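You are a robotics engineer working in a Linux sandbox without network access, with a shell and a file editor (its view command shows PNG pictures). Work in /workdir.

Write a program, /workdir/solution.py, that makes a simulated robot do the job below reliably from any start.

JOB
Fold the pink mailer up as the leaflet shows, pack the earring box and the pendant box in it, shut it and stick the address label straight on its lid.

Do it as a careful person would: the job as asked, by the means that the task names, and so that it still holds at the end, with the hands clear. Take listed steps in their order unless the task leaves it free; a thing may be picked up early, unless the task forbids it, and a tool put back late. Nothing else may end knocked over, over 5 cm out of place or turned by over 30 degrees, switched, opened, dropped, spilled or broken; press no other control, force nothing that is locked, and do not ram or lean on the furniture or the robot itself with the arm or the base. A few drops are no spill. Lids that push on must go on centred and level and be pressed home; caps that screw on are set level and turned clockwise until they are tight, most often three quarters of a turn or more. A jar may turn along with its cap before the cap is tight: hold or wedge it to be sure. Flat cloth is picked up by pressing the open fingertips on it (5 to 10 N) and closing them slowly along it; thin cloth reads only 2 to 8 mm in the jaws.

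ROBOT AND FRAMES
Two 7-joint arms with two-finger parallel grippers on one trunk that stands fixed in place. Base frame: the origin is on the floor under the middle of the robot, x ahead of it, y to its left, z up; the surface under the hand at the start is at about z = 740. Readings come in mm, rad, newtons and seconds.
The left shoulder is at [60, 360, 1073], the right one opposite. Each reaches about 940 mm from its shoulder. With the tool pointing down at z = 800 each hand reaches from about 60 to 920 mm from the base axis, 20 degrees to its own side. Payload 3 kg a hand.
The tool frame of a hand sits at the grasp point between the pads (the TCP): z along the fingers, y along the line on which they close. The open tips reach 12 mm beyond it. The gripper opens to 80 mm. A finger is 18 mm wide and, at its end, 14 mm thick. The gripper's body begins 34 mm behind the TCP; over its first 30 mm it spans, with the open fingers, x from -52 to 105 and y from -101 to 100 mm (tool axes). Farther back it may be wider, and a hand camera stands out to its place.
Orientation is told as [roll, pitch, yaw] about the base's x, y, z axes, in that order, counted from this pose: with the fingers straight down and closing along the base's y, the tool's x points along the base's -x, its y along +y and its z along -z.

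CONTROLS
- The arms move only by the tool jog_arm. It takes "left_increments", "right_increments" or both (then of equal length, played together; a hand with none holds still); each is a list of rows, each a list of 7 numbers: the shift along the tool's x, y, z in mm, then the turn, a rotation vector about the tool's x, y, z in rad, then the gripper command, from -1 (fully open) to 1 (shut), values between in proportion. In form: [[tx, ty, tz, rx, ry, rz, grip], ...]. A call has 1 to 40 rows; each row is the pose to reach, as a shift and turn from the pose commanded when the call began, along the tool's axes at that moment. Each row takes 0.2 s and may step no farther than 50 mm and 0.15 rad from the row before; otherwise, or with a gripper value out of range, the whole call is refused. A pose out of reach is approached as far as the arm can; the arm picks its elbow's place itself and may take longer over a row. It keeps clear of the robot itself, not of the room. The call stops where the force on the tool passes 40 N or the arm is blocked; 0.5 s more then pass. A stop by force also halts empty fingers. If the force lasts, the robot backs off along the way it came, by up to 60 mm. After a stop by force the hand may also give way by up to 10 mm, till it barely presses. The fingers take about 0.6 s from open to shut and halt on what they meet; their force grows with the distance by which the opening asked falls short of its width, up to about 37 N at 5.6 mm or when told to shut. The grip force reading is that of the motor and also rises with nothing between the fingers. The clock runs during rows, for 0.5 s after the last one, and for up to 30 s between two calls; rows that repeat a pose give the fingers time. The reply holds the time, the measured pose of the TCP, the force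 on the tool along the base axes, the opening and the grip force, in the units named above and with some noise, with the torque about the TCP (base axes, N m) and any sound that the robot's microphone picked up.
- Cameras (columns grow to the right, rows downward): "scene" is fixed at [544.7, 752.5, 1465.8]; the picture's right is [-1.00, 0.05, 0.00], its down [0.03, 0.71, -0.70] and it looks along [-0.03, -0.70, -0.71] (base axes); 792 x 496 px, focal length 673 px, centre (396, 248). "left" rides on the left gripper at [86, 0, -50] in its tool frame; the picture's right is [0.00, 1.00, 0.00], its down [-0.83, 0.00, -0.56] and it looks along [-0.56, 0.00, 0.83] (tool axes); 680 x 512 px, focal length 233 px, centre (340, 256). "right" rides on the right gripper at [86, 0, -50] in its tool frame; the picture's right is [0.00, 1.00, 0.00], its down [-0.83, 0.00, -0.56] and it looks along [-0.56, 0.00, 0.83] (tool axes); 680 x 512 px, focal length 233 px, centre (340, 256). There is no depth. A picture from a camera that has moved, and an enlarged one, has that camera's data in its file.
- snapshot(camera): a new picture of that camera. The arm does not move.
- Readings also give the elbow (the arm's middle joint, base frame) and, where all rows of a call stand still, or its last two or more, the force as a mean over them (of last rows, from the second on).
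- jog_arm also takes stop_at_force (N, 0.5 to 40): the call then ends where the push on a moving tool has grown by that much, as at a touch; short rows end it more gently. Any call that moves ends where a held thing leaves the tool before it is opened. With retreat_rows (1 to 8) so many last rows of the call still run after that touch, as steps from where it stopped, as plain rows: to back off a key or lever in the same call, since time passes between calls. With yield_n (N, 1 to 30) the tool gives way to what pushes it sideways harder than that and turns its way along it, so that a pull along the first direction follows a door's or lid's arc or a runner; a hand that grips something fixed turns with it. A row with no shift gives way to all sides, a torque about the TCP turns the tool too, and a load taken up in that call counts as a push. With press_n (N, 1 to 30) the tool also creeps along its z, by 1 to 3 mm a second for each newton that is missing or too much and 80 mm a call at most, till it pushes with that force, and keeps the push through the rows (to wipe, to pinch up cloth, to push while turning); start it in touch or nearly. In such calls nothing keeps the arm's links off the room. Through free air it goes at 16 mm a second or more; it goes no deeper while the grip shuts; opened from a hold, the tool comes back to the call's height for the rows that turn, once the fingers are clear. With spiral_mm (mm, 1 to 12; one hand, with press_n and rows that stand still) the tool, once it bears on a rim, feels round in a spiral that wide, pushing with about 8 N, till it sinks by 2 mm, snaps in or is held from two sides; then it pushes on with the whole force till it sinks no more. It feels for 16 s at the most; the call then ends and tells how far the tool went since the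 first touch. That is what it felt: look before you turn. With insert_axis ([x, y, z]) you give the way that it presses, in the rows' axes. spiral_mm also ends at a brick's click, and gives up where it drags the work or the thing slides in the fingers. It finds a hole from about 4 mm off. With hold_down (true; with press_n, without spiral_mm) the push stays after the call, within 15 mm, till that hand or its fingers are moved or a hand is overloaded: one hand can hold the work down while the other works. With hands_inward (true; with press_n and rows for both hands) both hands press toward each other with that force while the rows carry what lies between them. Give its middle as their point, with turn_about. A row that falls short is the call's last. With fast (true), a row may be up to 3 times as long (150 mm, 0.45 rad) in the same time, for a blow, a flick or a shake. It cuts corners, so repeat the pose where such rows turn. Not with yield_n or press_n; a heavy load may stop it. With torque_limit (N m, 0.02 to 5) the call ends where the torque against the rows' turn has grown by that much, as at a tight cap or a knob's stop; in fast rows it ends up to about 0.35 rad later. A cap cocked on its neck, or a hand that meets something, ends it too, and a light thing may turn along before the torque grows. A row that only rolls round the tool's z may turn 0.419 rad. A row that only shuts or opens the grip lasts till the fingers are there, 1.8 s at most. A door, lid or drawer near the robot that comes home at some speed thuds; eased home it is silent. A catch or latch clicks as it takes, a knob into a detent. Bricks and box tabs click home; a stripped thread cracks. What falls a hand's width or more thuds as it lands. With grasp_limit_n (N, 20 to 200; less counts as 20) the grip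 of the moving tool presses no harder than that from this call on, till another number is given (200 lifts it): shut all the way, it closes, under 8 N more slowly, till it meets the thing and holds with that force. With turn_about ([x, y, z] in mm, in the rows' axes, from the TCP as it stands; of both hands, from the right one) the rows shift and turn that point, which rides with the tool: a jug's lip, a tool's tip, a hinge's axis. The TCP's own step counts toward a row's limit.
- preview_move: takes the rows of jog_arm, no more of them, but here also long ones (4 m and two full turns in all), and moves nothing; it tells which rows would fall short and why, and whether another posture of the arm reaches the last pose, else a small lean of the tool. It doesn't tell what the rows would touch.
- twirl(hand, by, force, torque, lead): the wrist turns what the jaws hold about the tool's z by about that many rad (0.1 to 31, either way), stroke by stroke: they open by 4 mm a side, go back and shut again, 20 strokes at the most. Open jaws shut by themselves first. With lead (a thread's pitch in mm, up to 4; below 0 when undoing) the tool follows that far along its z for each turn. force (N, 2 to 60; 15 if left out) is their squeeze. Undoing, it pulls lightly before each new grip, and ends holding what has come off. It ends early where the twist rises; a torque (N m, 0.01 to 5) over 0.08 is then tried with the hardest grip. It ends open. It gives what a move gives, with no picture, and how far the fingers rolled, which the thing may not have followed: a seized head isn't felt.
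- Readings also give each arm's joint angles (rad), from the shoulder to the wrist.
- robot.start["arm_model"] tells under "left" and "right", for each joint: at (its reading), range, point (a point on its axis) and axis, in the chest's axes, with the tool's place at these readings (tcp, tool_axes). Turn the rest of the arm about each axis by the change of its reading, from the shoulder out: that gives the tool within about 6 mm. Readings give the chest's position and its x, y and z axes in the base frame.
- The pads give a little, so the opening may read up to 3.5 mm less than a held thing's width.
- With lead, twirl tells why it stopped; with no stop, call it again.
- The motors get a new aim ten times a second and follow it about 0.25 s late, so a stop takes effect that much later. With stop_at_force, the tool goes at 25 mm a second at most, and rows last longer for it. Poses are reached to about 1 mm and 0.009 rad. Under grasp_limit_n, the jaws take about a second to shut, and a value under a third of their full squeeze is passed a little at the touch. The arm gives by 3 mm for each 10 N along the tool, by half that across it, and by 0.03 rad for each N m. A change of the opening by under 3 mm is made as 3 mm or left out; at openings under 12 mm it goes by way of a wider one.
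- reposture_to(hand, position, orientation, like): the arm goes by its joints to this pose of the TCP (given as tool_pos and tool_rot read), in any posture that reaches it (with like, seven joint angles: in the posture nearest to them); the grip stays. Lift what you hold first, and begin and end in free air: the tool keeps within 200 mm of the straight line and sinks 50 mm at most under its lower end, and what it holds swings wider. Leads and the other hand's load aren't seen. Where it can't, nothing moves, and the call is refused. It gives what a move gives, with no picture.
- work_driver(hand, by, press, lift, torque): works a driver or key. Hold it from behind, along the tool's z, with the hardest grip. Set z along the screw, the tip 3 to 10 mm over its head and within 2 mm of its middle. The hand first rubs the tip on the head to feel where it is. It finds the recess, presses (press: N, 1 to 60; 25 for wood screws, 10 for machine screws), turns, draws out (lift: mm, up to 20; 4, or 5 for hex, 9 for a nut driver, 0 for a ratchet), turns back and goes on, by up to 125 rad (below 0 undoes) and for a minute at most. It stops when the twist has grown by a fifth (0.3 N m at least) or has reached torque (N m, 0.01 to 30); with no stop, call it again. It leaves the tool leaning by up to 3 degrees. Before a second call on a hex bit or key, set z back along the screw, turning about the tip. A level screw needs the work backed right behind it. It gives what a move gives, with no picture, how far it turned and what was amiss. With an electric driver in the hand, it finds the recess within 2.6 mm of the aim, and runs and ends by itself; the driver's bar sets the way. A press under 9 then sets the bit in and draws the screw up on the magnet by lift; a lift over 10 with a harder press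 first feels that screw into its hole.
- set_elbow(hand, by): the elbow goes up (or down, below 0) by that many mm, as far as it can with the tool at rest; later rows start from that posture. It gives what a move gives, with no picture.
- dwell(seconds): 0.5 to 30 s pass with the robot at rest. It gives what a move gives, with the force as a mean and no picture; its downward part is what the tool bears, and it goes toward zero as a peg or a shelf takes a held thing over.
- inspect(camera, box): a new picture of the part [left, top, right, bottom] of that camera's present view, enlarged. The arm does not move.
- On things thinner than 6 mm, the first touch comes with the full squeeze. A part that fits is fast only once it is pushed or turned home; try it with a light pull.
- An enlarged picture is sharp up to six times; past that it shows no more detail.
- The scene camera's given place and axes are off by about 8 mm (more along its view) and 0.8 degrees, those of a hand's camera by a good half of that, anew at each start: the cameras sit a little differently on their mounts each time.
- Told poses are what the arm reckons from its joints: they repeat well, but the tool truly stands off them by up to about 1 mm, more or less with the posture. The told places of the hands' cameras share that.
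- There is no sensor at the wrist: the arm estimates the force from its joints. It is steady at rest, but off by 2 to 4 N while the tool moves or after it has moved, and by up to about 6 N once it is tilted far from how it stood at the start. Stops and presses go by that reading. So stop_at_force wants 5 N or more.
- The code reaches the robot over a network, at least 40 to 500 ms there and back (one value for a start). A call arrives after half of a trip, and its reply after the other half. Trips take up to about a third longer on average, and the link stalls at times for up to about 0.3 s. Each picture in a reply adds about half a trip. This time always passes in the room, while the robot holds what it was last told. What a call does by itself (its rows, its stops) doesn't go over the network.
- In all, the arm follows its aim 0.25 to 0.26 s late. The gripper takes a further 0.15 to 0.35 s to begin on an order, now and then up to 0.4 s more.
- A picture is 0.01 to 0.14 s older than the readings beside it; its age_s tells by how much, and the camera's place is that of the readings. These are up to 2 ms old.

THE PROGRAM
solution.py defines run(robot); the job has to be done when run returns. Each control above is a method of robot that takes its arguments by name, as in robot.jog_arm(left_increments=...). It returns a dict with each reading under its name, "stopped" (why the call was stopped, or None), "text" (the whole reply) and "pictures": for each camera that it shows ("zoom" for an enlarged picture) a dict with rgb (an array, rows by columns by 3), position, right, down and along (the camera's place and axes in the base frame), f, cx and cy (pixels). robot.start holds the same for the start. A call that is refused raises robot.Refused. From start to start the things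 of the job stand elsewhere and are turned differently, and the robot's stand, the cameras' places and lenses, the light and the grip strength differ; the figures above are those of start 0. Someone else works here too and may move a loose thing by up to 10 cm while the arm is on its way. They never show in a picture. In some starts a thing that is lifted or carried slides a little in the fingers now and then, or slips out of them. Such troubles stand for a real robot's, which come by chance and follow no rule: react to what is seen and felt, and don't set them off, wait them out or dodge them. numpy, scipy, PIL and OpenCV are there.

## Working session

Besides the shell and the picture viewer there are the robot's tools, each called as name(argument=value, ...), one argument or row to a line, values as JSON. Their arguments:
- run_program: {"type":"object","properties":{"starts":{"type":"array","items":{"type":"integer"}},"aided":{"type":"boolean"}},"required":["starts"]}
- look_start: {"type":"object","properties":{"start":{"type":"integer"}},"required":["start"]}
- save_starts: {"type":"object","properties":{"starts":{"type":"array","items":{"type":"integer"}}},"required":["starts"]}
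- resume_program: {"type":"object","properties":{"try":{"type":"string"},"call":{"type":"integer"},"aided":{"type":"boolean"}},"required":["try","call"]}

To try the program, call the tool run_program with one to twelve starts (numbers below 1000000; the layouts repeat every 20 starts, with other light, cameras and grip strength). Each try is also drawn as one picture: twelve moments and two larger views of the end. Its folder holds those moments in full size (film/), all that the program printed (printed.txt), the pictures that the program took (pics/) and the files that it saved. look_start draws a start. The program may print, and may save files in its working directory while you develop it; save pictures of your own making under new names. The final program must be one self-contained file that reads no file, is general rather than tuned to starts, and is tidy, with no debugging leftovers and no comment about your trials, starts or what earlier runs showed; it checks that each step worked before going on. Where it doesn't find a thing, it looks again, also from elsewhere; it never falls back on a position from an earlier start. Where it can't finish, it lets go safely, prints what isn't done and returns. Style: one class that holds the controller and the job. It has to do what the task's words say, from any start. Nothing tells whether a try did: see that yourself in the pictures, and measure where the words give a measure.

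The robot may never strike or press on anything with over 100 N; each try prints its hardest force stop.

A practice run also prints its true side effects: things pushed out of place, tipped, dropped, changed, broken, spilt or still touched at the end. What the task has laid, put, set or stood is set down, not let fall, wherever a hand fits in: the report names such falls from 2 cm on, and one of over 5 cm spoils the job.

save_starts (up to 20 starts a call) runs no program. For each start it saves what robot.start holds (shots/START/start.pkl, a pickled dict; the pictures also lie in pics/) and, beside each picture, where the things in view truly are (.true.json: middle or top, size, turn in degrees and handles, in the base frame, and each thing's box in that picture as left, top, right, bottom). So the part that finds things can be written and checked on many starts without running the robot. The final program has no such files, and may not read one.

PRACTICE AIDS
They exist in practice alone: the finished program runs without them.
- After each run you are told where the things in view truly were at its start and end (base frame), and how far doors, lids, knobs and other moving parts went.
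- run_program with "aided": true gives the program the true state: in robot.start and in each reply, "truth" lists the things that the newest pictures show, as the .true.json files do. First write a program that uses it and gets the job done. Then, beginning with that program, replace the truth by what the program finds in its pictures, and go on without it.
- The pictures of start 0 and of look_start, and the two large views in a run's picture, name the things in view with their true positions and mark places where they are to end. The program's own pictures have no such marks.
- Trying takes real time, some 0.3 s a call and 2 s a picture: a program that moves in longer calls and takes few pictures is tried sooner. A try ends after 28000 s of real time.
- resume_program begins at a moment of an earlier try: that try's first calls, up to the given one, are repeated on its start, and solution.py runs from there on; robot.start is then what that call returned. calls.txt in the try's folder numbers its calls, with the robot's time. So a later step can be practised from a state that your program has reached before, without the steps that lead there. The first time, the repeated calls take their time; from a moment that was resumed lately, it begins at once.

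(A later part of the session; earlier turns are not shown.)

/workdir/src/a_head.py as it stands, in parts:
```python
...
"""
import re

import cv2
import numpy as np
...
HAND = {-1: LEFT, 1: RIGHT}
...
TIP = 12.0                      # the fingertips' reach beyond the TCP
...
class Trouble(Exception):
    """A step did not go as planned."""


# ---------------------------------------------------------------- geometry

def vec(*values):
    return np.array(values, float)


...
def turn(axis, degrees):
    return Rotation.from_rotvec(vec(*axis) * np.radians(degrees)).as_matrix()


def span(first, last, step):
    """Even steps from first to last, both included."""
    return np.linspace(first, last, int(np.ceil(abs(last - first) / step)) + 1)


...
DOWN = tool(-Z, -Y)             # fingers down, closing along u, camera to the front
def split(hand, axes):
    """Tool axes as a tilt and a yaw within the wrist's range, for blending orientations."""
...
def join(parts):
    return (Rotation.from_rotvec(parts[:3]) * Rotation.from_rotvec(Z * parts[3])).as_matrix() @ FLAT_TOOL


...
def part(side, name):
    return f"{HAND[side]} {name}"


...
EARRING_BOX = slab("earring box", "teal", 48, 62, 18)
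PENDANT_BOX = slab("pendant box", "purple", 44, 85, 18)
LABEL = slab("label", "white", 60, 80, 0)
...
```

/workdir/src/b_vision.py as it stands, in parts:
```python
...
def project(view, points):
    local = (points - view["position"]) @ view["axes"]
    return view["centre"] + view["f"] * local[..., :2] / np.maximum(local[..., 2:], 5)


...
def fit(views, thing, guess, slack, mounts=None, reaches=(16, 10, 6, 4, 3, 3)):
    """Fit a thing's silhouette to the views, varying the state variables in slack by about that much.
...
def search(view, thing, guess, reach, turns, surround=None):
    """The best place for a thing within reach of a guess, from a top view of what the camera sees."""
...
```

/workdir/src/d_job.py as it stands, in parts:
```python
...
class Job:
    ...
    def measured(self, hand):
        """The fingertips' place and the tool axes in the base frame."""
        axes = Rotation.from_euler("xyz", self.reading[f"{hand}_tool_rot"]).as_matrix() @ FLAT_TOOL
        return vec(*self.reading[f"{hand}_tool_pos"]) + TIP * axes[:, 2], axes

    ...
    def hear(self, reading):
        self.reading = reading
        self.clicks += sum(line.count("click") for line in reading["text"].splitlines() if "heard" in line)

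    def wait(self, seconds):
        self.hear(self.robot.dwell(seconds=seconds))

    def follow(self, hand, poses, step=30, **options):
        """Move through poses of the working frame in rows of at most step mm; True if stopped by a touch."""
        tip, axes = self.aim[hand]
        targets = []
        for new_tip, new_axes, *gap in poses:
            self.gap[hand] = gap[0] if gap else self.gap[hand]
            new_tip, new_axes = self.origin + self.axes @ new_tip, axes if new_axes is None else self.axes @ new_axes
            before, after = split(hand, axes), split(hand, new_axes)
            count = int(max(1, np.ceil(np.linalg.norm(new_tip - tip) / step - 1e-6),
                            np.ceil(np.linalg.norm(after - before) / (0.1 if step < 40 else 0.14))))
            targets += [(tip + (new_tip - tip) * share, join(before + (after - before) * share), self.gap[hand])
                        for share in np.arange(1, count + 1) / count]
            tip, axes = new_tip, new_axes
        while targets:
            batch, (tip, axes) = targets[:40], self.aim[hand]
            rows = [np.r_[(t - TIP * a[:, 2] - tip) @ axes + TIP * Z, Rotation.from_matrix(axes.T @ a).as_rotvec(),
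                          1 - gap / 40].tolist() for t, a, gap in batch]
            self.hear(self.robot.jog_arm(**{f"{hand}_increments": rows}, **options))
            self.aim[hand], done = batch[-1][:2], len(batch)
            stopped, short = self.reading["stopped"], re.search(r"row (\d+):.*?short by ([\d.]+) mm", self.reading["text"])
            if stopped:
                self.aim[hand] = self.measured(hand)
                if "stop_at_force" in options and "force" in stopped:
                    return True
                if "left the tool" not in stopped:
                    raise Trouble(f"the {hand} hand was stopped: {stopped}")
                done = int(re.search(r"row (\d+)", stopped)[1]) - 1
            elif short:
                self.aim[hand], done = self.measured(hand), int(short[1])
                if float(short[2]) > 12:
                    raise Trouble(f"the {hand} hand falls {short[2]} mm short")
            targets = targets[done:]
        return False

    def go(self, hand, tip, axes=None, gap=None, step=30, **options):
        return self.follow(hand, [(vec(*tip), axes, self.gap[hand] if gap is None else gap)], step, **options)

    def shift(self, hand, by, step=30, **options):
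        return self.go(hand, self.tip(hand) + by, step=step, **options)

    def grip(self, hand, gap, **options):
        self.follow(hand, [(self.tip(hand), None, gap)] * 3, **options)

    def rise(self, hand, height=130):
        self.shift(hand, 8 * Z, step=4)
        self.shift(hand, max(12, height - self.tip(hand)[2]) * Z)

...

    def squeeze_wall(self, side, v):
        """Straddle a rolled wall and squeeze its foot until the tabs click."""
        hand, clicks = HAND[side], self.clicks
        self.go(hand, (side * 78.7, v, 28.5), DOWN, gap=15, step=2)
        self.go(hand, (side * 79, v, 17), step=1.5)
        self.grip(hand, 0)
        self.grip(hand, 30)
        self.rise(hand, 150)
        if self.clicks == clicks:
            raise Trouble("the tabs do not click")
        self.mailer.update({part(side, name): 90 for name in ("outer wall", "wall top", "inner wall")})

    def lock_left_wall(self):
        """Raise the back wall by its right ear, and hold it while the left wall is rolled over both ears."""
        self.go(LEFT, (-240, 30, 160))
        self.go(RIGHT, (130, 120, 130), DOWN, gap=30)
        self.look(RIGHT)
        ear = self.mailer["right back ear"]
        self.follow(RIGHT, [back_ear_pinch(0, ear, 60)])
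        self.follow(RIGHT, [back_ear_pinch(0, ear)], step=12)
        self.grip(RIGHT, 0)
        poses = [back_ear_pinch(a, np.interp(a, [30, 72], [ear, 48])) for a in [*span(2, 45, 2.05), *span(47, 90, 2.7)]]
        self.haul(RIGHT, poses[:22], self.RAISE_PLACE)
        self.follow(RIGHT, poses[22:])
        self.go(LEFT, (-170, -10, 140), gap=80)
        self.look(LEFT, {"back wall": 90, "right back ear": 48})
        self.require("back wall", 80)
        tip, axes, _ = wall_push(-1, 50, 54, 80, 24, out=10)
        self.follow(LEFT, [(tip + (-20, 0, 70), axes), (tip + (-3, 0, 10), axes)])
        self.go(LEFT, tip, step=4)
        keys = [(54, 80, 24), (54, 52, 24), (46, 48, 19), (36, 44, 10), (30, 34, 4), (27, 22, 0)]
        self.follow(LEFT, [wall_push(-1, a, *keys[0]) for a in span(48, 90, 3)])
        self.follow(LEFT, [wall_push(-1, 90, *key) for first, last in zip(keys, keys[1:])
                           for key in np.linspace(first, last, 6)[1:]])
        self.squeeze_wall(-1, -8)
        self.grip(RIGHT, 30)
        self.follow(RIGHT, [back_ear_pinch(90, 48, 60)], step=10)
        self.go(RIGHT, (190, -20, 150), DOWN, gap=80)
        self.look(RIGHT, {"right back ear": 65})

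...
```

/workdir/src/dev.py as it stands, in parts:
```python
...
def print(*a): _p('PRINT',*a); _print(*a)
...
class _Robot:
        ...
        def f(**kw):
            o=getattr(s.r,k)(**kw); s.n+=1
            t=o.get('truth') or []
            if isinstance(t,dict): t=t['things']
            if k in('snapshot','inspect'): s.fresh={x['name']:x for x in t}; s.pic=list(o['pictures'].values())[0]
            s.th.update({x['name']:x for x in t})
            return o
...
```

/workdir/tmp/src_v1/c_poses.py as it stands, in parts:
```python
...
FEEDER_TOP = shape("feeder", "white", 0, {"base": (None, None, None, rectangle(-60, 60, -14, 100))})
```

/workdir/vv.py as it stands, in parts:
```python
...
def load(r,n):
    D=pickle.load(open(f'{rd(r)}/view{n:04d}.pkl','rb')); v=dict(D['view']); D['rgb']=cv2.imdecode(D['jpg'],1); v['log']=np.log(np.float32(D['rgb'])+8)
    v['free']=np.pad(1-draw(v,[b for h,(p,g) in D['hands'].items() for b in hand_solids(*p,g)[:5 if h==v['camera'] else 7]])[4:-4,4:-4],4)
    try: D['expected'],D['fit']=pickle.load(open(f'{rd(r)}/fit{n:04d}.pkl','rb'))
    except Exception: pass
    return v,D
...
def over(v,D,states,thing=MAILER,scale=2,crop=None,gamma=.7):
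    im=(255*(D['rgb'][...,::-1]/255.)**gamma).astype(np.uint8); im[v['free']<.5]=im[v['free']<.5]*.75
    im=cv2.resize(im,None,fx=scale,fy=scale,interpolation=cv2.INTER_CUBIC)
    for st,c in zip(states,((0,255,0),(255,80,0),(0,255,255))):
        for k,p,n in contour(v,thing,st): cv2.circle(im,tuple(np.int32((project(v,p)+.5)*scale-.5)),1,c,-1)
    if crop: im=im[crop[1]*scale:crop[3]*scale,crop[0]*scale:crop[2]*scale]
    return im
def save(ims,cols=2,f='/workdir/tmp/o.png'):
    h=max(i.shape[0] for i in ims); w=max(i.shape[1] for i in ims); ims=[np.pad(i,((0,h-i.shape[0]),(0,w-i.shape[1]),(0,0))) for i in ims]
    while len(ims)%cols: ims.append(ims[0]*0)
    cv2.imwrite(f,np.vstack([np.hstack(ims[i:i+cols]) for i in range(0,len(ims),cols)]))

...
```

```bash
cd /workdir && python3 - <<'E'
s=open('src/d_job.py').read()
a=s.index('    def squeeze_wall'); b=s.index('    def lock_left_wall')
s=s[:a]+'''    def squeeze_wall(self, side, v):
        """Straddle a rolled wall, flatten its top with the palm, and squeeze and press it until the tabs click."""
        hand, clicks = HAND[side], self.clicks
        for harder in range(3):
            self.go(hand, (side * 74.5, v, 28.5), DOWN, gap=22, step=2)
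            self.go(hand, (side * 74.5, v, 18), step=1.5)
            self.grip(hand, 30)
            self.go(hand, (side * 74.5, v, 9 - harder), step=1.5)
            self.wait(4)
            self.go(hand, (side * 74.5, v, 28.5), gap=22, step=3)
            self.go(hand, (side * 78.7, v, 28.5), gap=15, step=1.5)
            self.go(hand, (side * 79, v, 14 - harder), step=1.5, may_stop=True)
            self.grip(hand, 0)
            self.grip(hand, 26)
            self.go(hand, (side * 79, v, 10 - harder), step=1.5)
            if self.clicks > clicks:
                self.rise(hand, 150)
                self.mailer.update({part(side, name): 90 for name in ("outer wall", "wall top", "inner wall")})
                return
        raise Trouble("the tabs do not click")

'''.replace(', may_stop=True','')+s[b:]
open('src/d_job.py','w').write(s)
E
./mk2 64_0 8 19
```

```text
resume 064_start0 call 168
```

resume_program(
  try="064_start0",
  call=168,
  aided=true,
)

```text
start 0: the program ran to its end; ended at 447 s after 29 calls; force stops 1, the hardest at 40 N; side effects: order box right back ear is still touched; order box left inner is still touched; order box left roll is still touched; picture: runs/071_start0/film.png
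truly, at the start (base frame, mm): pink mailer middle [499.0, -15.0, 741.0], turned -111.0 degrees; earring box middle [484.0, 326.0, 760.0], turned -101.0 degrees; pink mailer inside top [503.0, -16.0, 743.0], turned -111.0 degrees; pendant box middle [592.0, 306.0, 760.0], turned -101.0 degrees; address label middle [504.0, -295.0, 815.0], turned -115.0 degrees; order board middle [543.0, 315.0, 745.0], turned -101.0 degrees; label feeder middle [543.0, -313.0, 777.0], turned -115.0 degrees; pink mailer right inner wall middle [436.0, -185.0, 741.0], turned to 0.0 degrees (shut 90.0, open 0.0); pink mailer right wall top middle [447.0, -153.0, 741.0], turned to 0.0 degrees (shut 90.0, open 0.0); pink mailer right outer wall middle [459.0, -122.0, 741.0], turned to -0.0 degrees (shut 90.0, open 0.0); pink mailer right back ear middle [541.0, -141.0, 741.0], turned to 0.0 degrees (shut 90.0, open 0.0); pink mailer left inner wall middle [563.0, 155.0, 741.0], turned to 0.0 degrees (shut 90.0, open 0.0); pink mailer right front ear middle [385.0, -83.0, 741.0], turned to -0.0 degrees (shut 90.0, open 0.0); pink mailer right lid wing middle [623.0, -162.0, 741.0], turned to 0.0 degrees (shut 90.0, open 0.0); pink mailer left wall top middle [551.0, 124.0, 741.0], turned to 0.0 degrees (shut 90.0, open 0.0); pink mailer back wall middle [579.0, -45.0, 741.0], turned to -0.0 degrees (shut 90.0, open 0.0)
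truly, at the end (base frame, mm): pink mailer middle [508.0, 30.0, 742.0], turned -80.0 degrees; earring box middle [484.0, 326.0, 760.0], turned -101.0 degrees; pink mailer inside top [512.0, 31.0, 743.0], turned -80.0 degrees; pendant box middle [592.0, 306.0, 760.0], turned -101.0 degrees; pink mailer left inner wall middle [495.0, 103.0, 775.0], turned to 102.5 degrees (shut 90.0, open 0.0); pink mailer left outer wall middle [494.0, 112.0, 772.0], turned to 89.4 degrees (shut 90.0, open 0.0); pink mailer right back ear middle [561.0, -58.0, 772.0], turned to 47.3 degrees (shut 90.0, open 0.0); pink mailer left front ear middle [462.0, 104.0, 772.0], turned to 89.4 degrees (shut 90.0, open 0.0); pink mailer left wall top middle [494.0, 109.0, 804.0], turned to 70.9 degrees (shut 90.0, open 0.0); pink mailer right outer wall middle [527.0, -82.0, 742.0], turned to 0.8 degrees (shut 90.0, open 0.0); pink mailer right front ear middle [489.0, -55.0, 772.0], turned to 87.5 degrees (shut 90.0, open 0.0); pink mailer right wall top middle [532.0, -116.0, 743.0], turned to -0.1 degrees (shut 90.0, open 0.0); pink mailer right lid wing middle [581.0, -53.0, 855.0], turned to 0.6 degrees (shut 90.0, open 0.0); pink mailer right inner wall middle [538.0, -149.0, 743.0], turned to 0.1 degrees (shut 90.0, open 0.0); pink mailer front wall middle [452.0, 21.0, 772.0], turned to 86.0 degrees (shut 90.0, open 0.0); pink mailer back wall middle [562.0, 39.0, 772.0], turned to 87.7 degrees (shut 90.0, open 0.0)
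truly, parts that move: pink mailer right inner wall turns from 90 (shut) to 0 (open) degrees: 0 at the start, 0 to 0.1 on the way, 0.1 at the end; pink mailer right wall top turns from 90 (shut) to 0 (open) degrees: 0 at the start, -0.2 to 0 on the way, -0.1 at the end; pink mailer right outer wall turns from 90 (shut) to 0 (open) degrees: -0 at the start, -0 to 1 on the way, 0.8 at the end; pink mailer right back ear turns from 90 (shut) to 0 (open) degrees: 0 at the start, 0 to 82 on the way, 47.3 at the end; pink mailer left inner wall turns from 90 (shut) to 0 (open) degrees: 0 at the start, 0 to 133.4 on the way, 102.5 at the end; pink mailer right front ear turns from 90 (shut) to 0 (open) degrees: -0 at the start, -0 to 87.7 on the way, 87.5 at the end; pink mailer right lid wing turns from 90 (shut) to 0 (open) degrees: 0 at the start, 0 to 0.6 on the way, 0.6 at the end; pink mailer left wall top turns from 90 (shut) to 0 (open) degrees: 0 at the start, 0 to 86.2 on the way, 70.9 at the end
Could not raise the back wall and lock the left wall: the left hand was stopped: stopped in row 10 (left hand): the force on the tool passed its limit at 40 N (the readings are from after the stop); the commanded pose is now the measured one
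Not done: raise the back wall and lock the left wall; turn the right back ear in again; lock the right wall; set the mailer square; pack the pendant box; pack the earring box; fold the tuck flap and the right lid wing; fold the left lid wing; shut the lid; stick the label on; press the label down
```

```bash
cd /workdir && ./lv 71_0; ./lv 71_0 'squeeze_wall' 150 | sed -E 's/,lock_.*_wall:[0-9]+//'
```

```text
=== 8 raise the back wall and lock the left wall #168 t=384
 L#172 lock_left_wall:923 r sh0.97 (429.9,-5.0,-83.0)±0.2 err[-1.1 -1. -0. ] tilt0 lwt=39±3/6 liw=48±3/76
 L#180 lock_left_wall:932 l sh0.86 (508.7,29.3,-80.9)±0.2 err[0.7 -1.7 -0.9] tilt0 bw*=88±0/88 lwt=38±2/6 liw=48±2/76 rbe*=46±4/47
PRINT Could not raise the back wall and lock the left wall: the left hand was stopped: stopped in row 10 (left hand): the force on the tool passed its limit at 40 N (the readings are from after the stop); the commanded p
mounts {'left': array([1.2, 1.7, -1.5, -0. , 0.4, 0.5]), 'right': array([2.5, -1.2, 0.1, -0.2, -0.5, 0.3])} t=446
 m#194 squeeze_wall:909,lock_left_wall:941 l[-78.5 -6.9 20. ] e[0. 0. 0.] F[0 -1 2] g15.1 oF[1 0 0] q4:0.69 stopped in row 10 (left hand): the force on the tool passed its limit at 40 N (the readings are from after the s
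 m#186 squeeze_wall:902 l[-74.5 -8. 28.5] e[-0. -0.1 -0.5] F[-1 -1 2] g22.4 oF[0 -1 2] q4:0.69 
 m#187 squeeze_wall:903 l[-74.5 -8. 18. ] e[0.7 0.7 4.6] F[-6 -3 16] g22.4 oF[2 0 0] q4:0.70 
 m#188 squeeze_wall:904 l[-74.5 -8. 18. ] e[0.7 0.5 5.1] F[-2 0 3] g30.5 oF[1 0 2] q4:0.70 
 m#189 squeeze_wall:905 l[-74.5 -8. 9. ] e[3.1 1.3 9.4] F[1 -2 27] g30.5 oF[0 0 2] q4:0.71 
 m#192 squeeze_wall:907 l[-74.5 -8. 28.5] e[-0.7 0.4 -0.9] F[-3 -1 -2] g21.0 oF[2 0 2] q4:0.69 
 m#193 squeeze_wall:908 l[-78.7 -8. 28.5] e[0.5 0.3 0.4] F[1 1 1] g15.1 oF[0 -2 1] q4:0.68 
 m#194 squeeze_wall:909 l[-78.5 -6.9 20. ] e[0. 0. 0.] F[0 -1 2] g15.1 oF[1 0 0] q4:0.69 stopped in row 10 (left hand): the force o
```

```bash
cd /workdir && python3 - <<'E'
s=open('src/d_job.py').read()
a=s.index('    def follow('); b=s.index('    def go(')
s=s[:a]+'''    def follow(self, hand, poses, step=30, **options):
        """Move through poses of the working frame in rows of at most step mm."""
        tip, axes = self.aim[hand]
        targets = []
        for new_tip, new_axes, *gap in poses:
            self.gap[hand] = gap[0] if gap else self.gap[hand]
            new_tip, new_axes = self.origin + self.axes @ new_tip, axes if new_axes is None else self.axes @ new_axes
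            before, after = split(hand, axes), split(hand, new_axes)
            count = int(max(1, np.ceil(np.linalg.norm(new_tip - tip) / step - 1e-6),
                            np.ceil(np.linalg.norm(after - before) / (0.1 if step < 40 else 0.14))))
            targets += [(tip + (new_tip - tip) * share, join(before + (after - before) * share), self.gap[hand])
                        for share in np.arange(1, count + 1) / count]
            tip, axes = new_tip, new_axes
        jolts = 0
        while targets:
            batch, (tip, axes) = targets[:40], self.aim[hand]
            rows = [np.r_[(t - TIP * a[:, 2] - tip) @ axes + TIP * Z, Rotation.from_matrix(axes.T @ a).as_rotvec(),
                          1 - gap / 40].tolist() for t, a, gap in batch]
            self.hear(self.robot.jog_arm(**{f"{hand}_increments": rows}, **options))
            self.aim[hand], done = batch[-1][:2], len(batch)
            stopped, short = self.reading["stopped"], re.search(r"row (\\d+):.*?short by ([\\d.]+) mm", self.reading["text"])
            if stopped:
                self.aim[hand] = self.measured(hand)
                row = re.search(r"row (\\d+)", stopped)
                done = int(row[1]) - 1 if row else len(batch) - 1
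                if "left the tool" not in stopped:
                    jolts += 1
                    if jolts > 2 or np.linalg.norm(np.diff([[0] * 7] + rows, axis=0)[done, :3]) > 10:
                        raise Stopped(f"the {hand} hand was {stopped}")
                    done = min(range(done, max(done - 10, -1), -1),
                               key=lambda k: round(np.linalg.norm(batch[k][0] - self.aim[hand][0])))
            elif short:
                self.aim[hand], done = self.measured(hand), int(short[1])
                if float(short[2]) > 12:
                    raise Trouble(f"the {hand} hand falls {short[2]} mm short")
            targets = targets[done:]

'''+s[b:]
s=s.replace('''        return self.follow(hand, [(vec(*tip), axes''','''        self.follow(hand, [(vec(*tip), axes''').replace('        return self.go(hand, self.tip(hand) + by','        self.go(hand, self.tip(hand) + by')
s=s.replace('''    def rise(self''','''    def press(self, hand, tip):
        """Bear slowly on something, aiming at a point within it; the arm's give sets the force."""
        with suppress(Stopped):
            self.go(hand, tip, step=1.5)

    def rise(self''')
s=s.replace('''            self.go(hand, (side * 74.5, v, 18), step=1.5)
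''','''            self.press(hand, (side * 74.5, v, 18.5))
''').replace('self.go(hand, (side * 74.5, v, 9 - harder), step=1.5)','self.press(hand, (side * 74.5, v, 9 - harder))').replace('self.go(hand, (side * 79, v, 14 - harder), step=1.5)','self.press(hand, (side * 79, v, 15 - harder))').replace('self.go(hand, (side * 79, v, 10 - harder), step=1.5)','self.press(hand, (side * 79, v, 10 - harder))')
open('src/d_job.py','w').write(s)
s=open('src/a_head.py').read()
s=s.replace('import re\n','import re\nfrom contextlib import suppress\n').replace('''    """A step did not go as planned."""
''','''    """A step did not go as planned."""


class Stopped(Trouble):
    """A hand met more force than the arm allows."""
''')
open('src/a_head.py','w').write(s)
E
./mk2 64_0 8 19
```

```text
resume 064_start0 call 168
```

resume_program(
  try="064_start0",
  call=168,
  aided=true,
)

```text
start 0: the program ran to its end; ended at 899 s after 245 calls; force stops 0; side effects: order label is still touched; picture: runs/072_start0/film.png
truly, at the start (base frame, mm): pink mailer middle [499.0, -15.0, 741.0], turned -111.0 degrees; earring box middle [484.0, 326.0, 760.0], turned -101.0 degrees; pink mailer inside top [503.0, -16.0, 743.0], turned -111.0 degrees; pendant box middle [592.0, 306.0, 760.0], turned -101.0 degrees; address label middle [504.0, -295.0, 815.0], turned -115.0 degrees; order board middle [543.0, 315.0, 745.0], turned -101.0 degrees; label feeder middle [543.0, -313.0, 777.0], turned -115.0 degrees; pink mailer right inner wall middle [436.0, -185.0, 741.0], turned to 0.0 degrees (shut 90.0, open 0.0); pink mailer right wall top middle [447.0, -153.0, 741.0], turned to 0.0 degrees (shut 90.0, open 0.0); pink mailer right outer wall middle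 [459.0, -122.0, 741.0], turned to -0.0 degrees (shut 90.0, open 0.0); pink mailer right back ear middle [541.0, -141.0, 741.0], turned to 0.0 degrees (shut 90.0, open 0.0); pink mailer left inner wall middle [563.0, 155.0, 741.0], turned to 0.0 degrees (shut 90.0, open 0.0); pink mailer right front ear middle [385.0, -83.0, 741.0], turned to -0.0 degrees (shut 90.0, open 0.0); pink mailer right lid wing middle [623.0, -162.0, 741.0], turned to 0.0 degrees (shut 90.0, open 0.0); pink mailer left wall top middle [551.0, 124.0, 741.0], turned to 0.0 degrees (shut 90.0, open 0.0); pink mailer back wall middle [579.0, -45.0, 741.0], turned to -0.0 degrees (shut 90.0, open 0.0)
truly, at the end (base frame, mm): address label middle [529.0, -5.0, 890.0], turned -89.0 degrees; pink mailer lid middle [519.0, 35.0, 800.0], turned to 91.5 degrees (shut 90.0, open 0.0); pink mailer right wall top middle [521.0, -45.0, 803.0], turned to 88.4 degrees (shut 90.0, open 0.0); pink mailer left wall top middle [516.0, 115.0, 803.0], turned to 75.9 degrees (shut 90.0, open 0.0); pink mailer right lid wing middle [522.0, -36.0, 778.0], turned to 90.5 degrees (shut 90.0, open 0.0); order board middle [543.0, 315.0, 745.0], turned -101.0 degrees; pink mailer tuck flap middle [467.0, 34.0, 771.0], turned to 88.1 degrees (shut 90.0, open 0.0); pink mailer front wall middle [464.0, 34.0, 772.0], turned to 89.4 degrees (shut 90.0, open 0.0); pink mailer right inner wall middle [521.0, -41.0, 773.0], turned to 90.9 degrees (shut 90.0, open 0.0); pink mailer right outer wall middle [521.0, -48.0, 772.0], turned to 89.5 degrees (shut 90.0, open 0.0); pink mailer left outer wall middle [516.0, 119.0, 772.0], turned to 89.7 degrees (shut 90.0, open 0.0); pink mailer back wall middle [572.0, 37.0, 772.0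], turned to 91.0 degrees (shut 90.0, open 0.0); pink mailer left inner wall middle [516.0, 112.0, 774.0], turned to 103.2 degrees (shut 90.0, open 0.0); pink mailer left lid wing middle [517.0, 107.0, 778.0], turned to 91.0 degrees (shut 90.0, open 0.0); label feeder middle [543.0, -313.0, 777.0], turned -115.0 degrees; black jar lid middle [660.0, 590.0, 747.0], turned 90.0 degrees
truly, parts that move: pink mailer right inner wall turns from 90 (shut) to 0 (open) degrees: 0 at the start, 0 to 100.4 on the way, 90.9 at the end; pink mailer right wall top turns from 90 (shut) to 0 (open) degrees: 0 at the start, -0.2 to 98.8 on the way, 88.4 at the end; pink mailer right outer wall turns from 90 (shut) to 0 (open) degrees: -0 at the start, -0 to 90.4 on the way, 89.5 at the end; pink mailer right back ear turns from 90 (shut) to 0 (open) degrees: 0 at the start, 0 to 142.2 on the way, 89.5 at the end; pink mailer left inner wall turns from 90 (shut) to 0 (open) degrees: 0 at the start, 0 to 136 on the way, 103.2 at the end; pink mailer right front ear turns from 90 (shut) to 0 (open) degrees: -0 at the start, -0 to 90.6 on the way, 89.5 at the end; pink mailer right lid wing turns from 90 (shut) to 0 (open) degrees: 0 at the start, 0 to 153.4 on the way, 90.5 at the end; pink mailer left wall top turns from 90 (shut) to 0 (open) degrees: 0 at the start, 0 to 86.9 on the way, 75.9 at the end
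Could not stick the label on: the right hand falls 20.0 mm short
Not done: stick the label on; press the label down
```

```bash
cd /workdir && ./lv 72_0; ./lv 72_0 'squeeze_wall' 150 | sed -E 's/,lock_.*_wall:[0-9]+//'
```

```text
=== 8 raise the back wall and lock the left wall #168 t=384
 L#172 lock_left_wall:936 r sh0.97 (429.9,-5.0,-83.0)±0.2 err[-1.1 -1. -0. ] tilt0 lwt=39±3/6 liw=48±3/76
 L#180 lock_left_wall:945 l sh0.88 (508.1,29.6,-81.1)±0.2 err[0.1 -1.4 -1.1] tilt0 bw*=88±0/88 lwt=37±2/6 liw=49±2/76 rbe*=48±5/47
 L#204 lock_left_wall:958 r sh0.88 (509.5,28.4,-80.6)±0.2 err[0.5 -0.6 -0.6] tilt0 lfe=87±3/90 lwt=90±3/86 liw=90±3/94 rbe*=66±0/?
=== 9 turn the right back ear in again #204 t=460
 L#213 refold_back_ear:976 r sh0.92 (459.7,79.3,-104.7)±0.3 err[-0.3 -0.7 0.3] tilt0 lfe=87±3/90 lwt=90±3/85 liw=90±3/95
 L#222 refold_back_ear:986 r sh0.91 (460.6,79.6,-105.0)±0.2 err[0.6 -0.4 0. ] tilt0 lfe=87±3/90 lwt=90±3/85 liw=90±3/95 rbe*=84±0/?
=== 10 lock the right wall #222 t=498
 L#225 lock_right_wall:990 r sh0.93 (460.5,80.3,-105.0)±0.2 err[0.5 0.3 0. ] tilt0 lfe=87±3/90 lwt=90±3/85 liw=90±3/95
 L#235 curl_wall:889,lock_right_wall:991 r sh0.85 (461.2,81.1,-105.2)±0.3 err[1.2 1.1 -0.2] tilt0 lfe=87±3/90 lwt=90±3/85 liw=90±3/95 rwt*=16±5/24 riw*=8±5/3
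=== 11 set the mailer square #265 t=597
 L#274 set_square:1003 l sh0.93 (518.7,29.5,-89.5)±0.2 err[-0.3 -0.5 -0.5] tilt0 fw*=88±0/89 bw*=88±1/89 l*=2±1/-0 lwt=90±3/76 liw=90±3/103 rwt=93±2/88
=== 12 pack the pendant box #274 t=613
 F#277 close_in:769,pack:1010 pendant box [596. 304.8 -100.8] err [4. -1.2 0.2]
 F#280 close_in:775,pack:1010 pendant box [593.7 305.7 -100.8] err [1.7 -0.3 0.2]
 L#298 pack:1029 l sh0.87 (519.2,31.2,-89.0)±0.3 err[0.2 1.2 0. ] tilt0 lwt=89±3/76 liw=90±3/103 rwt=92±3/88
=== 13 pack the earring box #299 t=653
 F#302 close_in:769,pack:1010 earring box [483.6 325.8 -100.7] err [-0.4 -0.2 0.3]
 F#305 close_in:775,pack:1010 earring box [486.6 325.5 -100.9] err [2.6 -0.5 0.1]
 L#323 pack:1029 l sh0.93 (518.6,35.8,-89.6)±0.2 err[-0.4 -0.2 -0.6] tilt0 lwt=89±3/76 liw=90±3/103 rwt=93±3/88
=== 14 fold the tuck flap and the right lid wing #324 t=689
 L#328 fold_tuck_and_wing:1048 l sh0.61 (519.0,36.8,-89.3)±0.5 err[0. 0.8 -0.3] tilt0 lwt=89±3/76 liw=90±3/103
 L#338 fold_tuck_and_wing:1058 r sh0.94 (519.5,36.6,-90.2)±0.3 err[0.5 -0.4 -0.2] tilt0 tf*=58±2/60 lwt=89±3/76 liw=90±3/103 rwt=94±2/88
 L#346 fold_wing:1043,fold_tuck_and_wing:1059 r sh0.97 (522.0,35.5,-88.7)±0.3 err[0. 0.5 0.3] tilt0 low=82±2/90 lwt=86±3/76 liw=90±3/103 rlw*=88±4/90 rwt=95±2/88
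=== 15 fold the left lid wing #346 t=754
 L#360 fold_wing:1043,fold_left_wing:1069 l sh0.97 (520.4,36.2,-88.4)±0.4 err[0.4 1.2 0.6] tilt0 llw*=87±7/91 lwt=86±3/76 rwt=95±3/88
=== 16 shut the lid #363 t=797
 L#367 shut_lid:1077 l sh0.92 (521.2,34.7,-88.0)±0.3 err[1.2 -0.3 1. ] tilt0 tf*=54±1/54 llw=87±3/91 low=86±2/90 lwt=86±3/76 liw=90±3/103 rwt=95±3/88
 L#383 shut_lid:1095 l sh0.92 (518.3,35.2,-88.1)±0.3 err[-0.7 0.2 -0.1] tilt0 l*=89±0/92 tf=92±3/88 lwt=86±3/76 liw=90±3/103
=== 17 stick the label on #384 t=852
 F#387 close_in:769,stick_label:1103 label None err None
 F#392 close_in:769,stick_label:1103 label [503. -295.5 -115.2] err [-1. -0.5 -0.2]
 F#395 close_in:775,stick_label:1103 label [504.3 -295.7 -115.3] err [0.3 -0.7 -0.3]
 L#409 stick_label:1117 l sh0.99 (517.1,35.0,-88.1)±0.5 err[-1.9 0. -0.1] tilt0 l=88±3/92 tf=92±3/88 lwt=86±3/76 liw=90±3/103 rwt=95±3/88
PRINT Could not stick the label on: the right hand falls 20.0 mm short
mounts {'left': array([1.2, 1.7, -1.5, -0. , 0.4, 0.5]), 'right': array([2.5, -1.2, 0.1, -0.2, -0.5, 0.3])} t=898
 m#197 press:645,squeeze_wall:925,lock_left_wall:954 l[-79. -8. 10.] e[1.8 1.7 8. ] F[-2 -1 20] g26.3 oF[1 0 2] q4:0.69 heard: click, click
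 m#263 press:645,squeeze_wall:925,lock_right_wall:994 r[79. -5. 9.] e[-1.9 0.9 8.6] F[3 -3 19] g26.3 oF[-4 -1 0] q4:0.76 heard: click, click
 m#410 stick_label:1118 r[32.7 -8.7 170.5] e[0. 0. 0.] F[0 2 4] g0.3 oF[-2 1 1] q2:1.10 right : row 16 (row 16: the arm would meet the other arm; short by 20.0 mm and 0.035 rad)
 m#186 squeeze_wall:915 l[-74.5 -8. 28.5] e[-0.4 0.5 0.8] F[0 0 5] g21.6 oF[0 -1 2] q4:0.69 
 m#187 press:645,squeeze_wall:916 l[-74.5 -8. 18.5] e[0.1 0.6 4.2] F[-3 0 11] g21.8 oF[1 -1 1] q4:0.70 
 m#188 squeeze_wall:917 l[-74.5 -8. 18.5] e[0.5 0.4 4.6] F[-1 -1 3] g30.0 oF[1 0 2] q4:0.70 
 m#189 press:645,squeeze_wall:918 l[-74.5 -8. 9. ] e[3.1 1.5 9.7] F[0 -6 25] g30.2 oF[0 0 2] q4:0.71 
 m#192 squeeze_wall:920 l[-74.5 -8. 28.5] e[0.2 0.1 0. ] F[-1 -1 0] g22.4 oF[0 0 3] q4:0.69 
 m#193 squeeze_wall:921 l[-78.7 -8. 28.5] e[0. -0. -0.4] F[1 -1 1] g15.4 oF[0 0 3] q4:0.68 
 m#194 press:645,squeeze_wall:922 l[-79. -8. 15.] e[0.7 1. 4.5] F[-2 -2 16] g15.4 oF[1 0 1] q4:0.69 
 m#195 squeeze_wall:923 l[-79. -8. 15.] e[-0.1 1.5 4.8] F[-4 -2 15] g9.2 oF[3 1 3] q4:0.69 
 m#196 squeeze_wall:924 l[-79. -8. 15.] e[0.2 1.3 5. ] F[-1 0 2] g26.3 oF[1 0 3] q4:0.69 
 m#197 press:645,squeeze_wall:925 l[-79. -8. 10.] e[1.8 1.7 8. ] F[-2 -1 20] g26.3 oF[1 0 2] q4:0.69 heard: click, click
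 m#198 squeeze_wall:927 l[-79. -8. 18.] e[0.3 -0.2 0.4] F[-2 0 1] g26.3 oF[1 0 2] q4:0.69 
 m#199 squeeze_wall:927 l[-79. -8. 150.] e[-0.2 0.3 0.4] F[-1 -1 0] g26.3 oF[1 0 3] q4:0.64 
 m#240 squeeze_wall:915 r[74.5 -5. 28.5] e[0.8 0.5 1.6] F[1 2 2] g22.4 oF[-3 0 7] q4:0.76 
 m#241 press:645,squeeze_wall:916 r[74.5 -5. 18.5] e[0.1 0.5 4.6] F[2 1 9] g23.0 oF[-4 -2 7] q4:0.77 
 m#242 squeeze_wall:917 r[74.5 -5. 18.5] e[-0.6 0.1 4.8] F[-2 -1 2] g29.7 oF[1 0 2] q4:0.77 
 m#243 press:645,squeeze_wall:918 r[74.5 -5. 9. ] e[-1.1 1.2 8.6] F[2 -3 19] g29.7 oF[0 -1 7] q4:0.77 
 m#246 squeeze_wall:920 r[74.5 -5. 28.5] e[1.9 0. -0.9] F[3 0 -3] g20.2 oF[-5 0 6] q4:0.77 
 m#247 squeeze_wall:921 r[78.7 -5. 28.5] e[-0.8 -0.1 -0.7] F[-2 -1 0] g19.9 oF[-1 1 5] q4:0.76 
 m#248 press:645,squeeze_wall:922 r[79. -5. 15.] e[-1.1 0.7 3.9] F[-1 -1 7] g17.9 oF[-1 1 2] q4:0.76 
 m#249 squeeze_wall:923 r[79. -5. 15.] e[-0.7 0.7 4. ] F[-1 -1 7] g16.8 oF[-1 1 2] q4:0.76 
 m#250 squeeze_wall:924 r[79. -5. 15.] e[-0.1 0.7 4.7] F[0 -1 3] g25.5 oF[-1 -1 1] q4:0.76 
 m#251 press:645,squeeze_wall:925 r[79. -5. 10.] e[-1.9 1.2 9.7] F[5 -4 22] g25.5 oF[-1 0 1] q4:0.76 
 m#252 squeeze_wall:915 r[74.5 -5. 28.5] e[0.7 0.3 -0.2] F[2 -1 -3] g22.1 oF[-4 0 2] q4:0.77 
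 m#253 press:645,squeeze_wall:916 r[74.5 -5. 18.5] e[0.2 0.4 1.4] F[1 0 3] g22.1 oF[-3 1 1] q4:0.77 
 m#254 squeeze_wall:917 r[74.5 -5. 18.5] e[-0.9 0.3 0.9] F[-1 0 3] g30.0 oF[-1 0 0] q4:0.78 
 m#255 press:645,squeeze_wall:918 r[74.5 -5. 8. ] e[-2.4 0.6 9.6] F[1 -3 22] g30.0 oF[0 2 0] q4:0.78 
 m#258 squeeze_wall:920 r[74.5 -5. 28.5] e[0.9 -0.5 -1.3] F[4 -1 -1] g19.6 oF[-5 -1 2] q4:0.77 
 m#259 squeeze_wall:921 r[78.7 -5. 28.5] e[-0.8 -0.4 -0.6] F[-3 -1 2] g18.5 oF[1 -1 3] q4:0.76 
 m#260 press:645,squeeze_wall:922 r[79. -5. 14.] e[-1.6 0.3 5.3] F[0 -1 12] g16.5 oF[-1 -1 -1] q4:0.76 
 m#261 squeeze_wall:923 r[79. -5. 14.] e[-0.9 0.5 5.3] F[2 0 12] g14.6 oF[-3 -1 0] q4:0.76 
 m#262 squeeze_wall:924 r[79. -5. 14.] e[1.6 0.2 6.1] F[-1 0 1] g26.3 oF[-1 0 1] q4:0.76 
 m#263 press:645,squeeze_wall:925 r[79. -5. 9.] e[-1.9 0.9 8.6] F[3 -3 19] g26.3 oF[-4 -1 0] q4:0.76 heard: click, click
 m#264 squeeze_wall:927 r[79. -5. 17.] e[-0.5 0.4 1. ] F[0 0 4] g26.3 oF[-2 -1 0] q4:0.76 
 m#265 squeeze_wall:927 r[79. -5. 150.] e[0. -0.2 0.4] F[0 0 0] g26.3 oF[-2 0 0] q4:0.73 
```

```bash
cd /workdir && python3 - <<'E'
s=open('src/d_job.py').read()
a=s.index('    def squeeze_wall'); b=s.index('    def lock_left_wall')
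s=s[:a]+'''    def squeeze_wall(self, side, v):
        """Straddle a rolled wall, squeeze its tabs over their slots and press them in with the palm."""
        hand, clicks = HAND[side], self.clicks
        for harder in range(5):
            self.go(hand, (side * 76, v, 28), DOWN, gap=20, step=2)
            self.follow(hand, [(vec(side * 78.7, v, 27), turn(Y, side * lean) @ DOWN, 15) for lean in span(0, 7 + harder, 1.5)])
            self.go(hand, (side * 79, v, 24), DOWN, step=1)
            self.press(hand, (side * 79, v, 15 - harder / 2))
            self.grip(hand, 0)
            self.wait(1)
            self.grip(hand, 26)
            self.press(hand, (side * 79, v, 10 - harder / 2))
            if self.clicks > clicks:
                self.rise(hand, 150)
                self.mailer.update({part(side, name): 90 for name in ("outer wall", "wall top", "inner wall")})
                return
            self.wait(4)
        raise Trouble("the tabs do not click")

'''+s[b:]
open('src/d_job.py','w').write(s)
E
ls runs/072_start0/view*.pkl | tail -22 | xargs -n1 basename | tr '\n' ' '
cat > /tmp/k.py <<'E'
from vv import *
import os
ns=[int(f[-8:-4]) for f in sorted(glob.glob('runs/072_start0/view*.pkl'))]
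ns=[n for n in ns if n>=387]
ims=[]
for n in ns:
    v,D=load('72_0',n); print(n,D['where']); ims.append(D['rgb'][...,::-1].copy())
save([cv2.resize(i,None,fx=.75,fy=.75,interpolation=cv2.INTER_AREA) for i in ims],3)
E
./k
```

```text
view0280.pkl view0287.pkl view0290.pkl view0298.pkl view0302.pkl view0305.pkl view0312.pkl view0315.pkl view0323.pkl view0328.pkl view0338.pkl view0346.pkl view0360.pkl view0367.pkl view0383.pkl view0387.pkl view0392.pkl view0395.pkl view0398.pkl view0402.pkl view0406.pkl view0409.pkl 387 close_in:769,stick_label:1103
392 close_in:769,stick_label:1103
395 close_in:775,stick_label:1103
398 stick_label:1108
402 stick_label:1111
406 stick_label:1114
409 stick_label:1117
```

View /workdir/tmp/o.png

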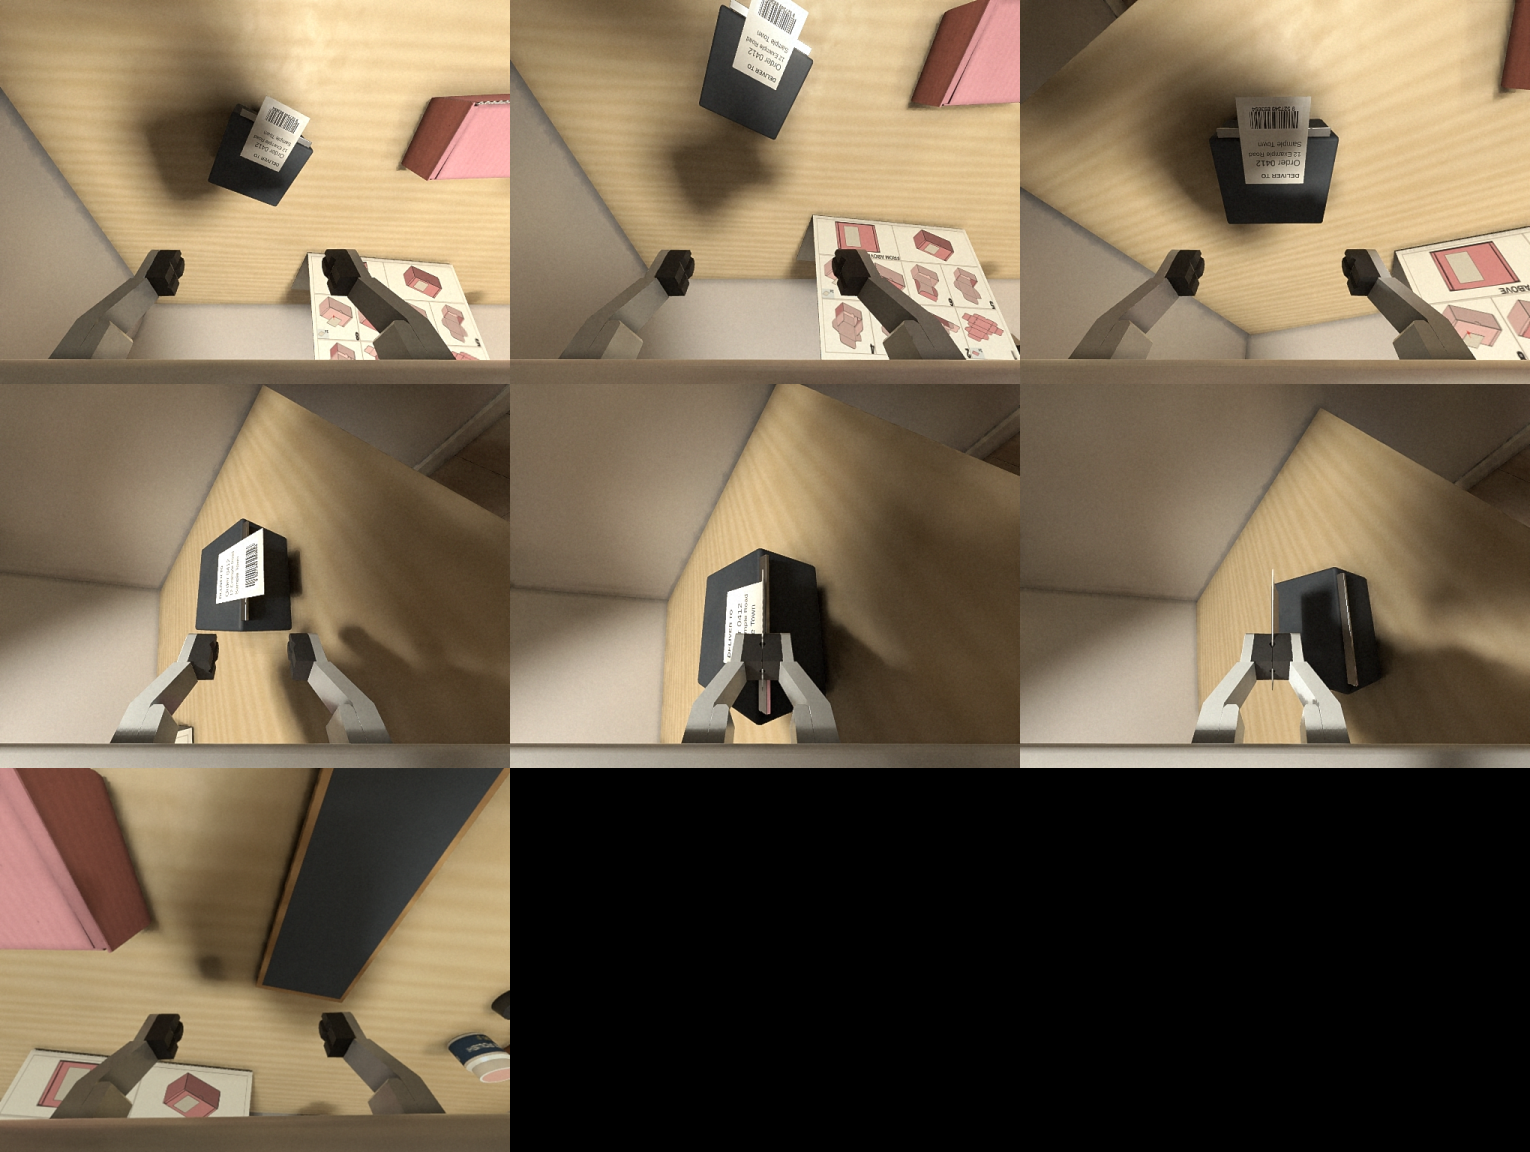

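```bash
cd /workdir && cat > /tmp/k.py <<'E'
from vv import *
ims=[]
for n,thing in ((277,PENDANT_BOX),(280,PENDANT_BOX),(290,PENDANT_BOX),(305,EARRING_BOX),(315,EARRING_BOX),(323,EARRING_BOX)):
    v,D=load('72_0',n); t=D['truth'].get(thing['name']); print(n,D['where'],t and (t['centre'],t['size'],t['yaw'],t['tilt']))
    st=dict(x=t['centre'][0],y=t['centre'][1],z=t['centre'][2],yaw=t['yaw'])
    s2,d,sh=fit([v],thing,st,dict(x=10,y=10,yaw=10,z=8)); print('  ',{k:round(s2[k]-st[k],1) for k in st},{k:round(x,1) for k,x in d.items()},sh)
    c=project(v,vec(*t['centre'])).astype(int); c=np.clip(c,(125,125),(555,387))
    ims.append(over(v,D,[st],thing,2,(c[0]-125,c[1]-125,c[0]+125,c[1]+125)))
save(ims,3)
v,D=load('72_0',387)
g=dict(x=520,y=-300,z=815,yaw=-90); sc,st=search(v,LABEL,g,300,np.arange(-180,180,5),FEEDER_TOP); print(sc,st); print(fit([v],LABEL,st,dict(x=15,y=15,yaw=15)))
E
./k
```

```text
277 close_in:769,pack:1010 ([592.0, 306.0, 760.0], [44.0, 85.0, 18.0], -101.0, 0)
   {'x': np.float64(3.5), 'y': np.float64(-1.1), 'z': np.float64(1.1), 'yaw': np.float64(0.2)} {'x': np.float64(1.0), 'y': np.float64(0.2), 'yaw': np.float64(0.5), 'z': np.float64(2.0)} 0.796875
280 close_in:775,pack:1010 ([592.0, 306.0, 760.0], [44.0, 85.0, 18.0], -101.0, 0)
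   {'x': np.float64(0.7), 'y': np.float64(-0.5), 'z': np.float64(3.3), 'yaw': np.float64(0.4)} {'x': np.float64(0.3), 'y': np.float64(0.1), 'yaw': np.float64(0.3), 'z': np.float64(0.7)} 0.765625
290 pack:1022 ([494.0, 8.0, 841.0], [44.0, 85.0, 18.0], -90.0, 1)
   {'x': np.float64(5.5), 'y': np.float64(-0.5), 'z': np.float64(-2.9), 'yaw': np.float64(0.3)} {'x': np.float64(0.3), 'y': np.float64(0.2), 'yaw': np.float64(0.3), 'z': np.float64(0.2)} 0.8857142857142857
305 close_in:775,pack:1010 ([484.0, 326.0, 760.0], [48.0, 62.0, 18.0], -101.0, 0)
   {'x': np.float64(2.3), 'y': np.float64(-0.5), 'z': np.float64(0.8), 'yaw': np.float64(0.1)} {'x': np.float64(0.6), 'y': np.float64(0.2), 'yaw': np.float64(0.5), 'z': np.float64(1.4)} 0.5925925925925926
315 pack:1022 ([492.0, 58.0, 840.0], [48.0, 62.0, 18.0], -89.0, 1)
   {'x': np.float64(1.6), 'y': np.float64(-0.3), 'z': np.float64(-1.4), 'yaw': np.float64(-0.1)} {'x': np.float64(0.3), 'y': np.float64(0.6), 'yaw': np.float64(0.6), 'z': np.float64(0.2)} 1.0
323 pack:1029 ([522.0, 57.0, 752.0], [48.0, 62.0, 18.0], -89.0, 0)
   {'x': np.float64(-3.1), 'y': np.float64(-0.5), 'z': np.float64(2.1), 'yaw': np.float64(-0.3)} {'x': np.float64(1.4), 'y': np.float64(0.3), 'yaw': np.float64(0.7), 'z': np.float64(1.5)} 0.7407407407407407
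1.5391510725021362 {'x': 628.0, 'y': -363.0, 'z': 815, 'yaw': np.int64(65)}
({'x': np.float64(625.7299480950395), 'y': np.float64(-363.8470221580119), 'z': 815, 'yaw': np.float64(64.86269771089098)}, {'x': np.float64(0.6830244677670139), 'y': np.float64(1.2864991045284238), 'yaw': np.float64(1.2530770351382001)}, np.float64(0.22857142857142856))
```

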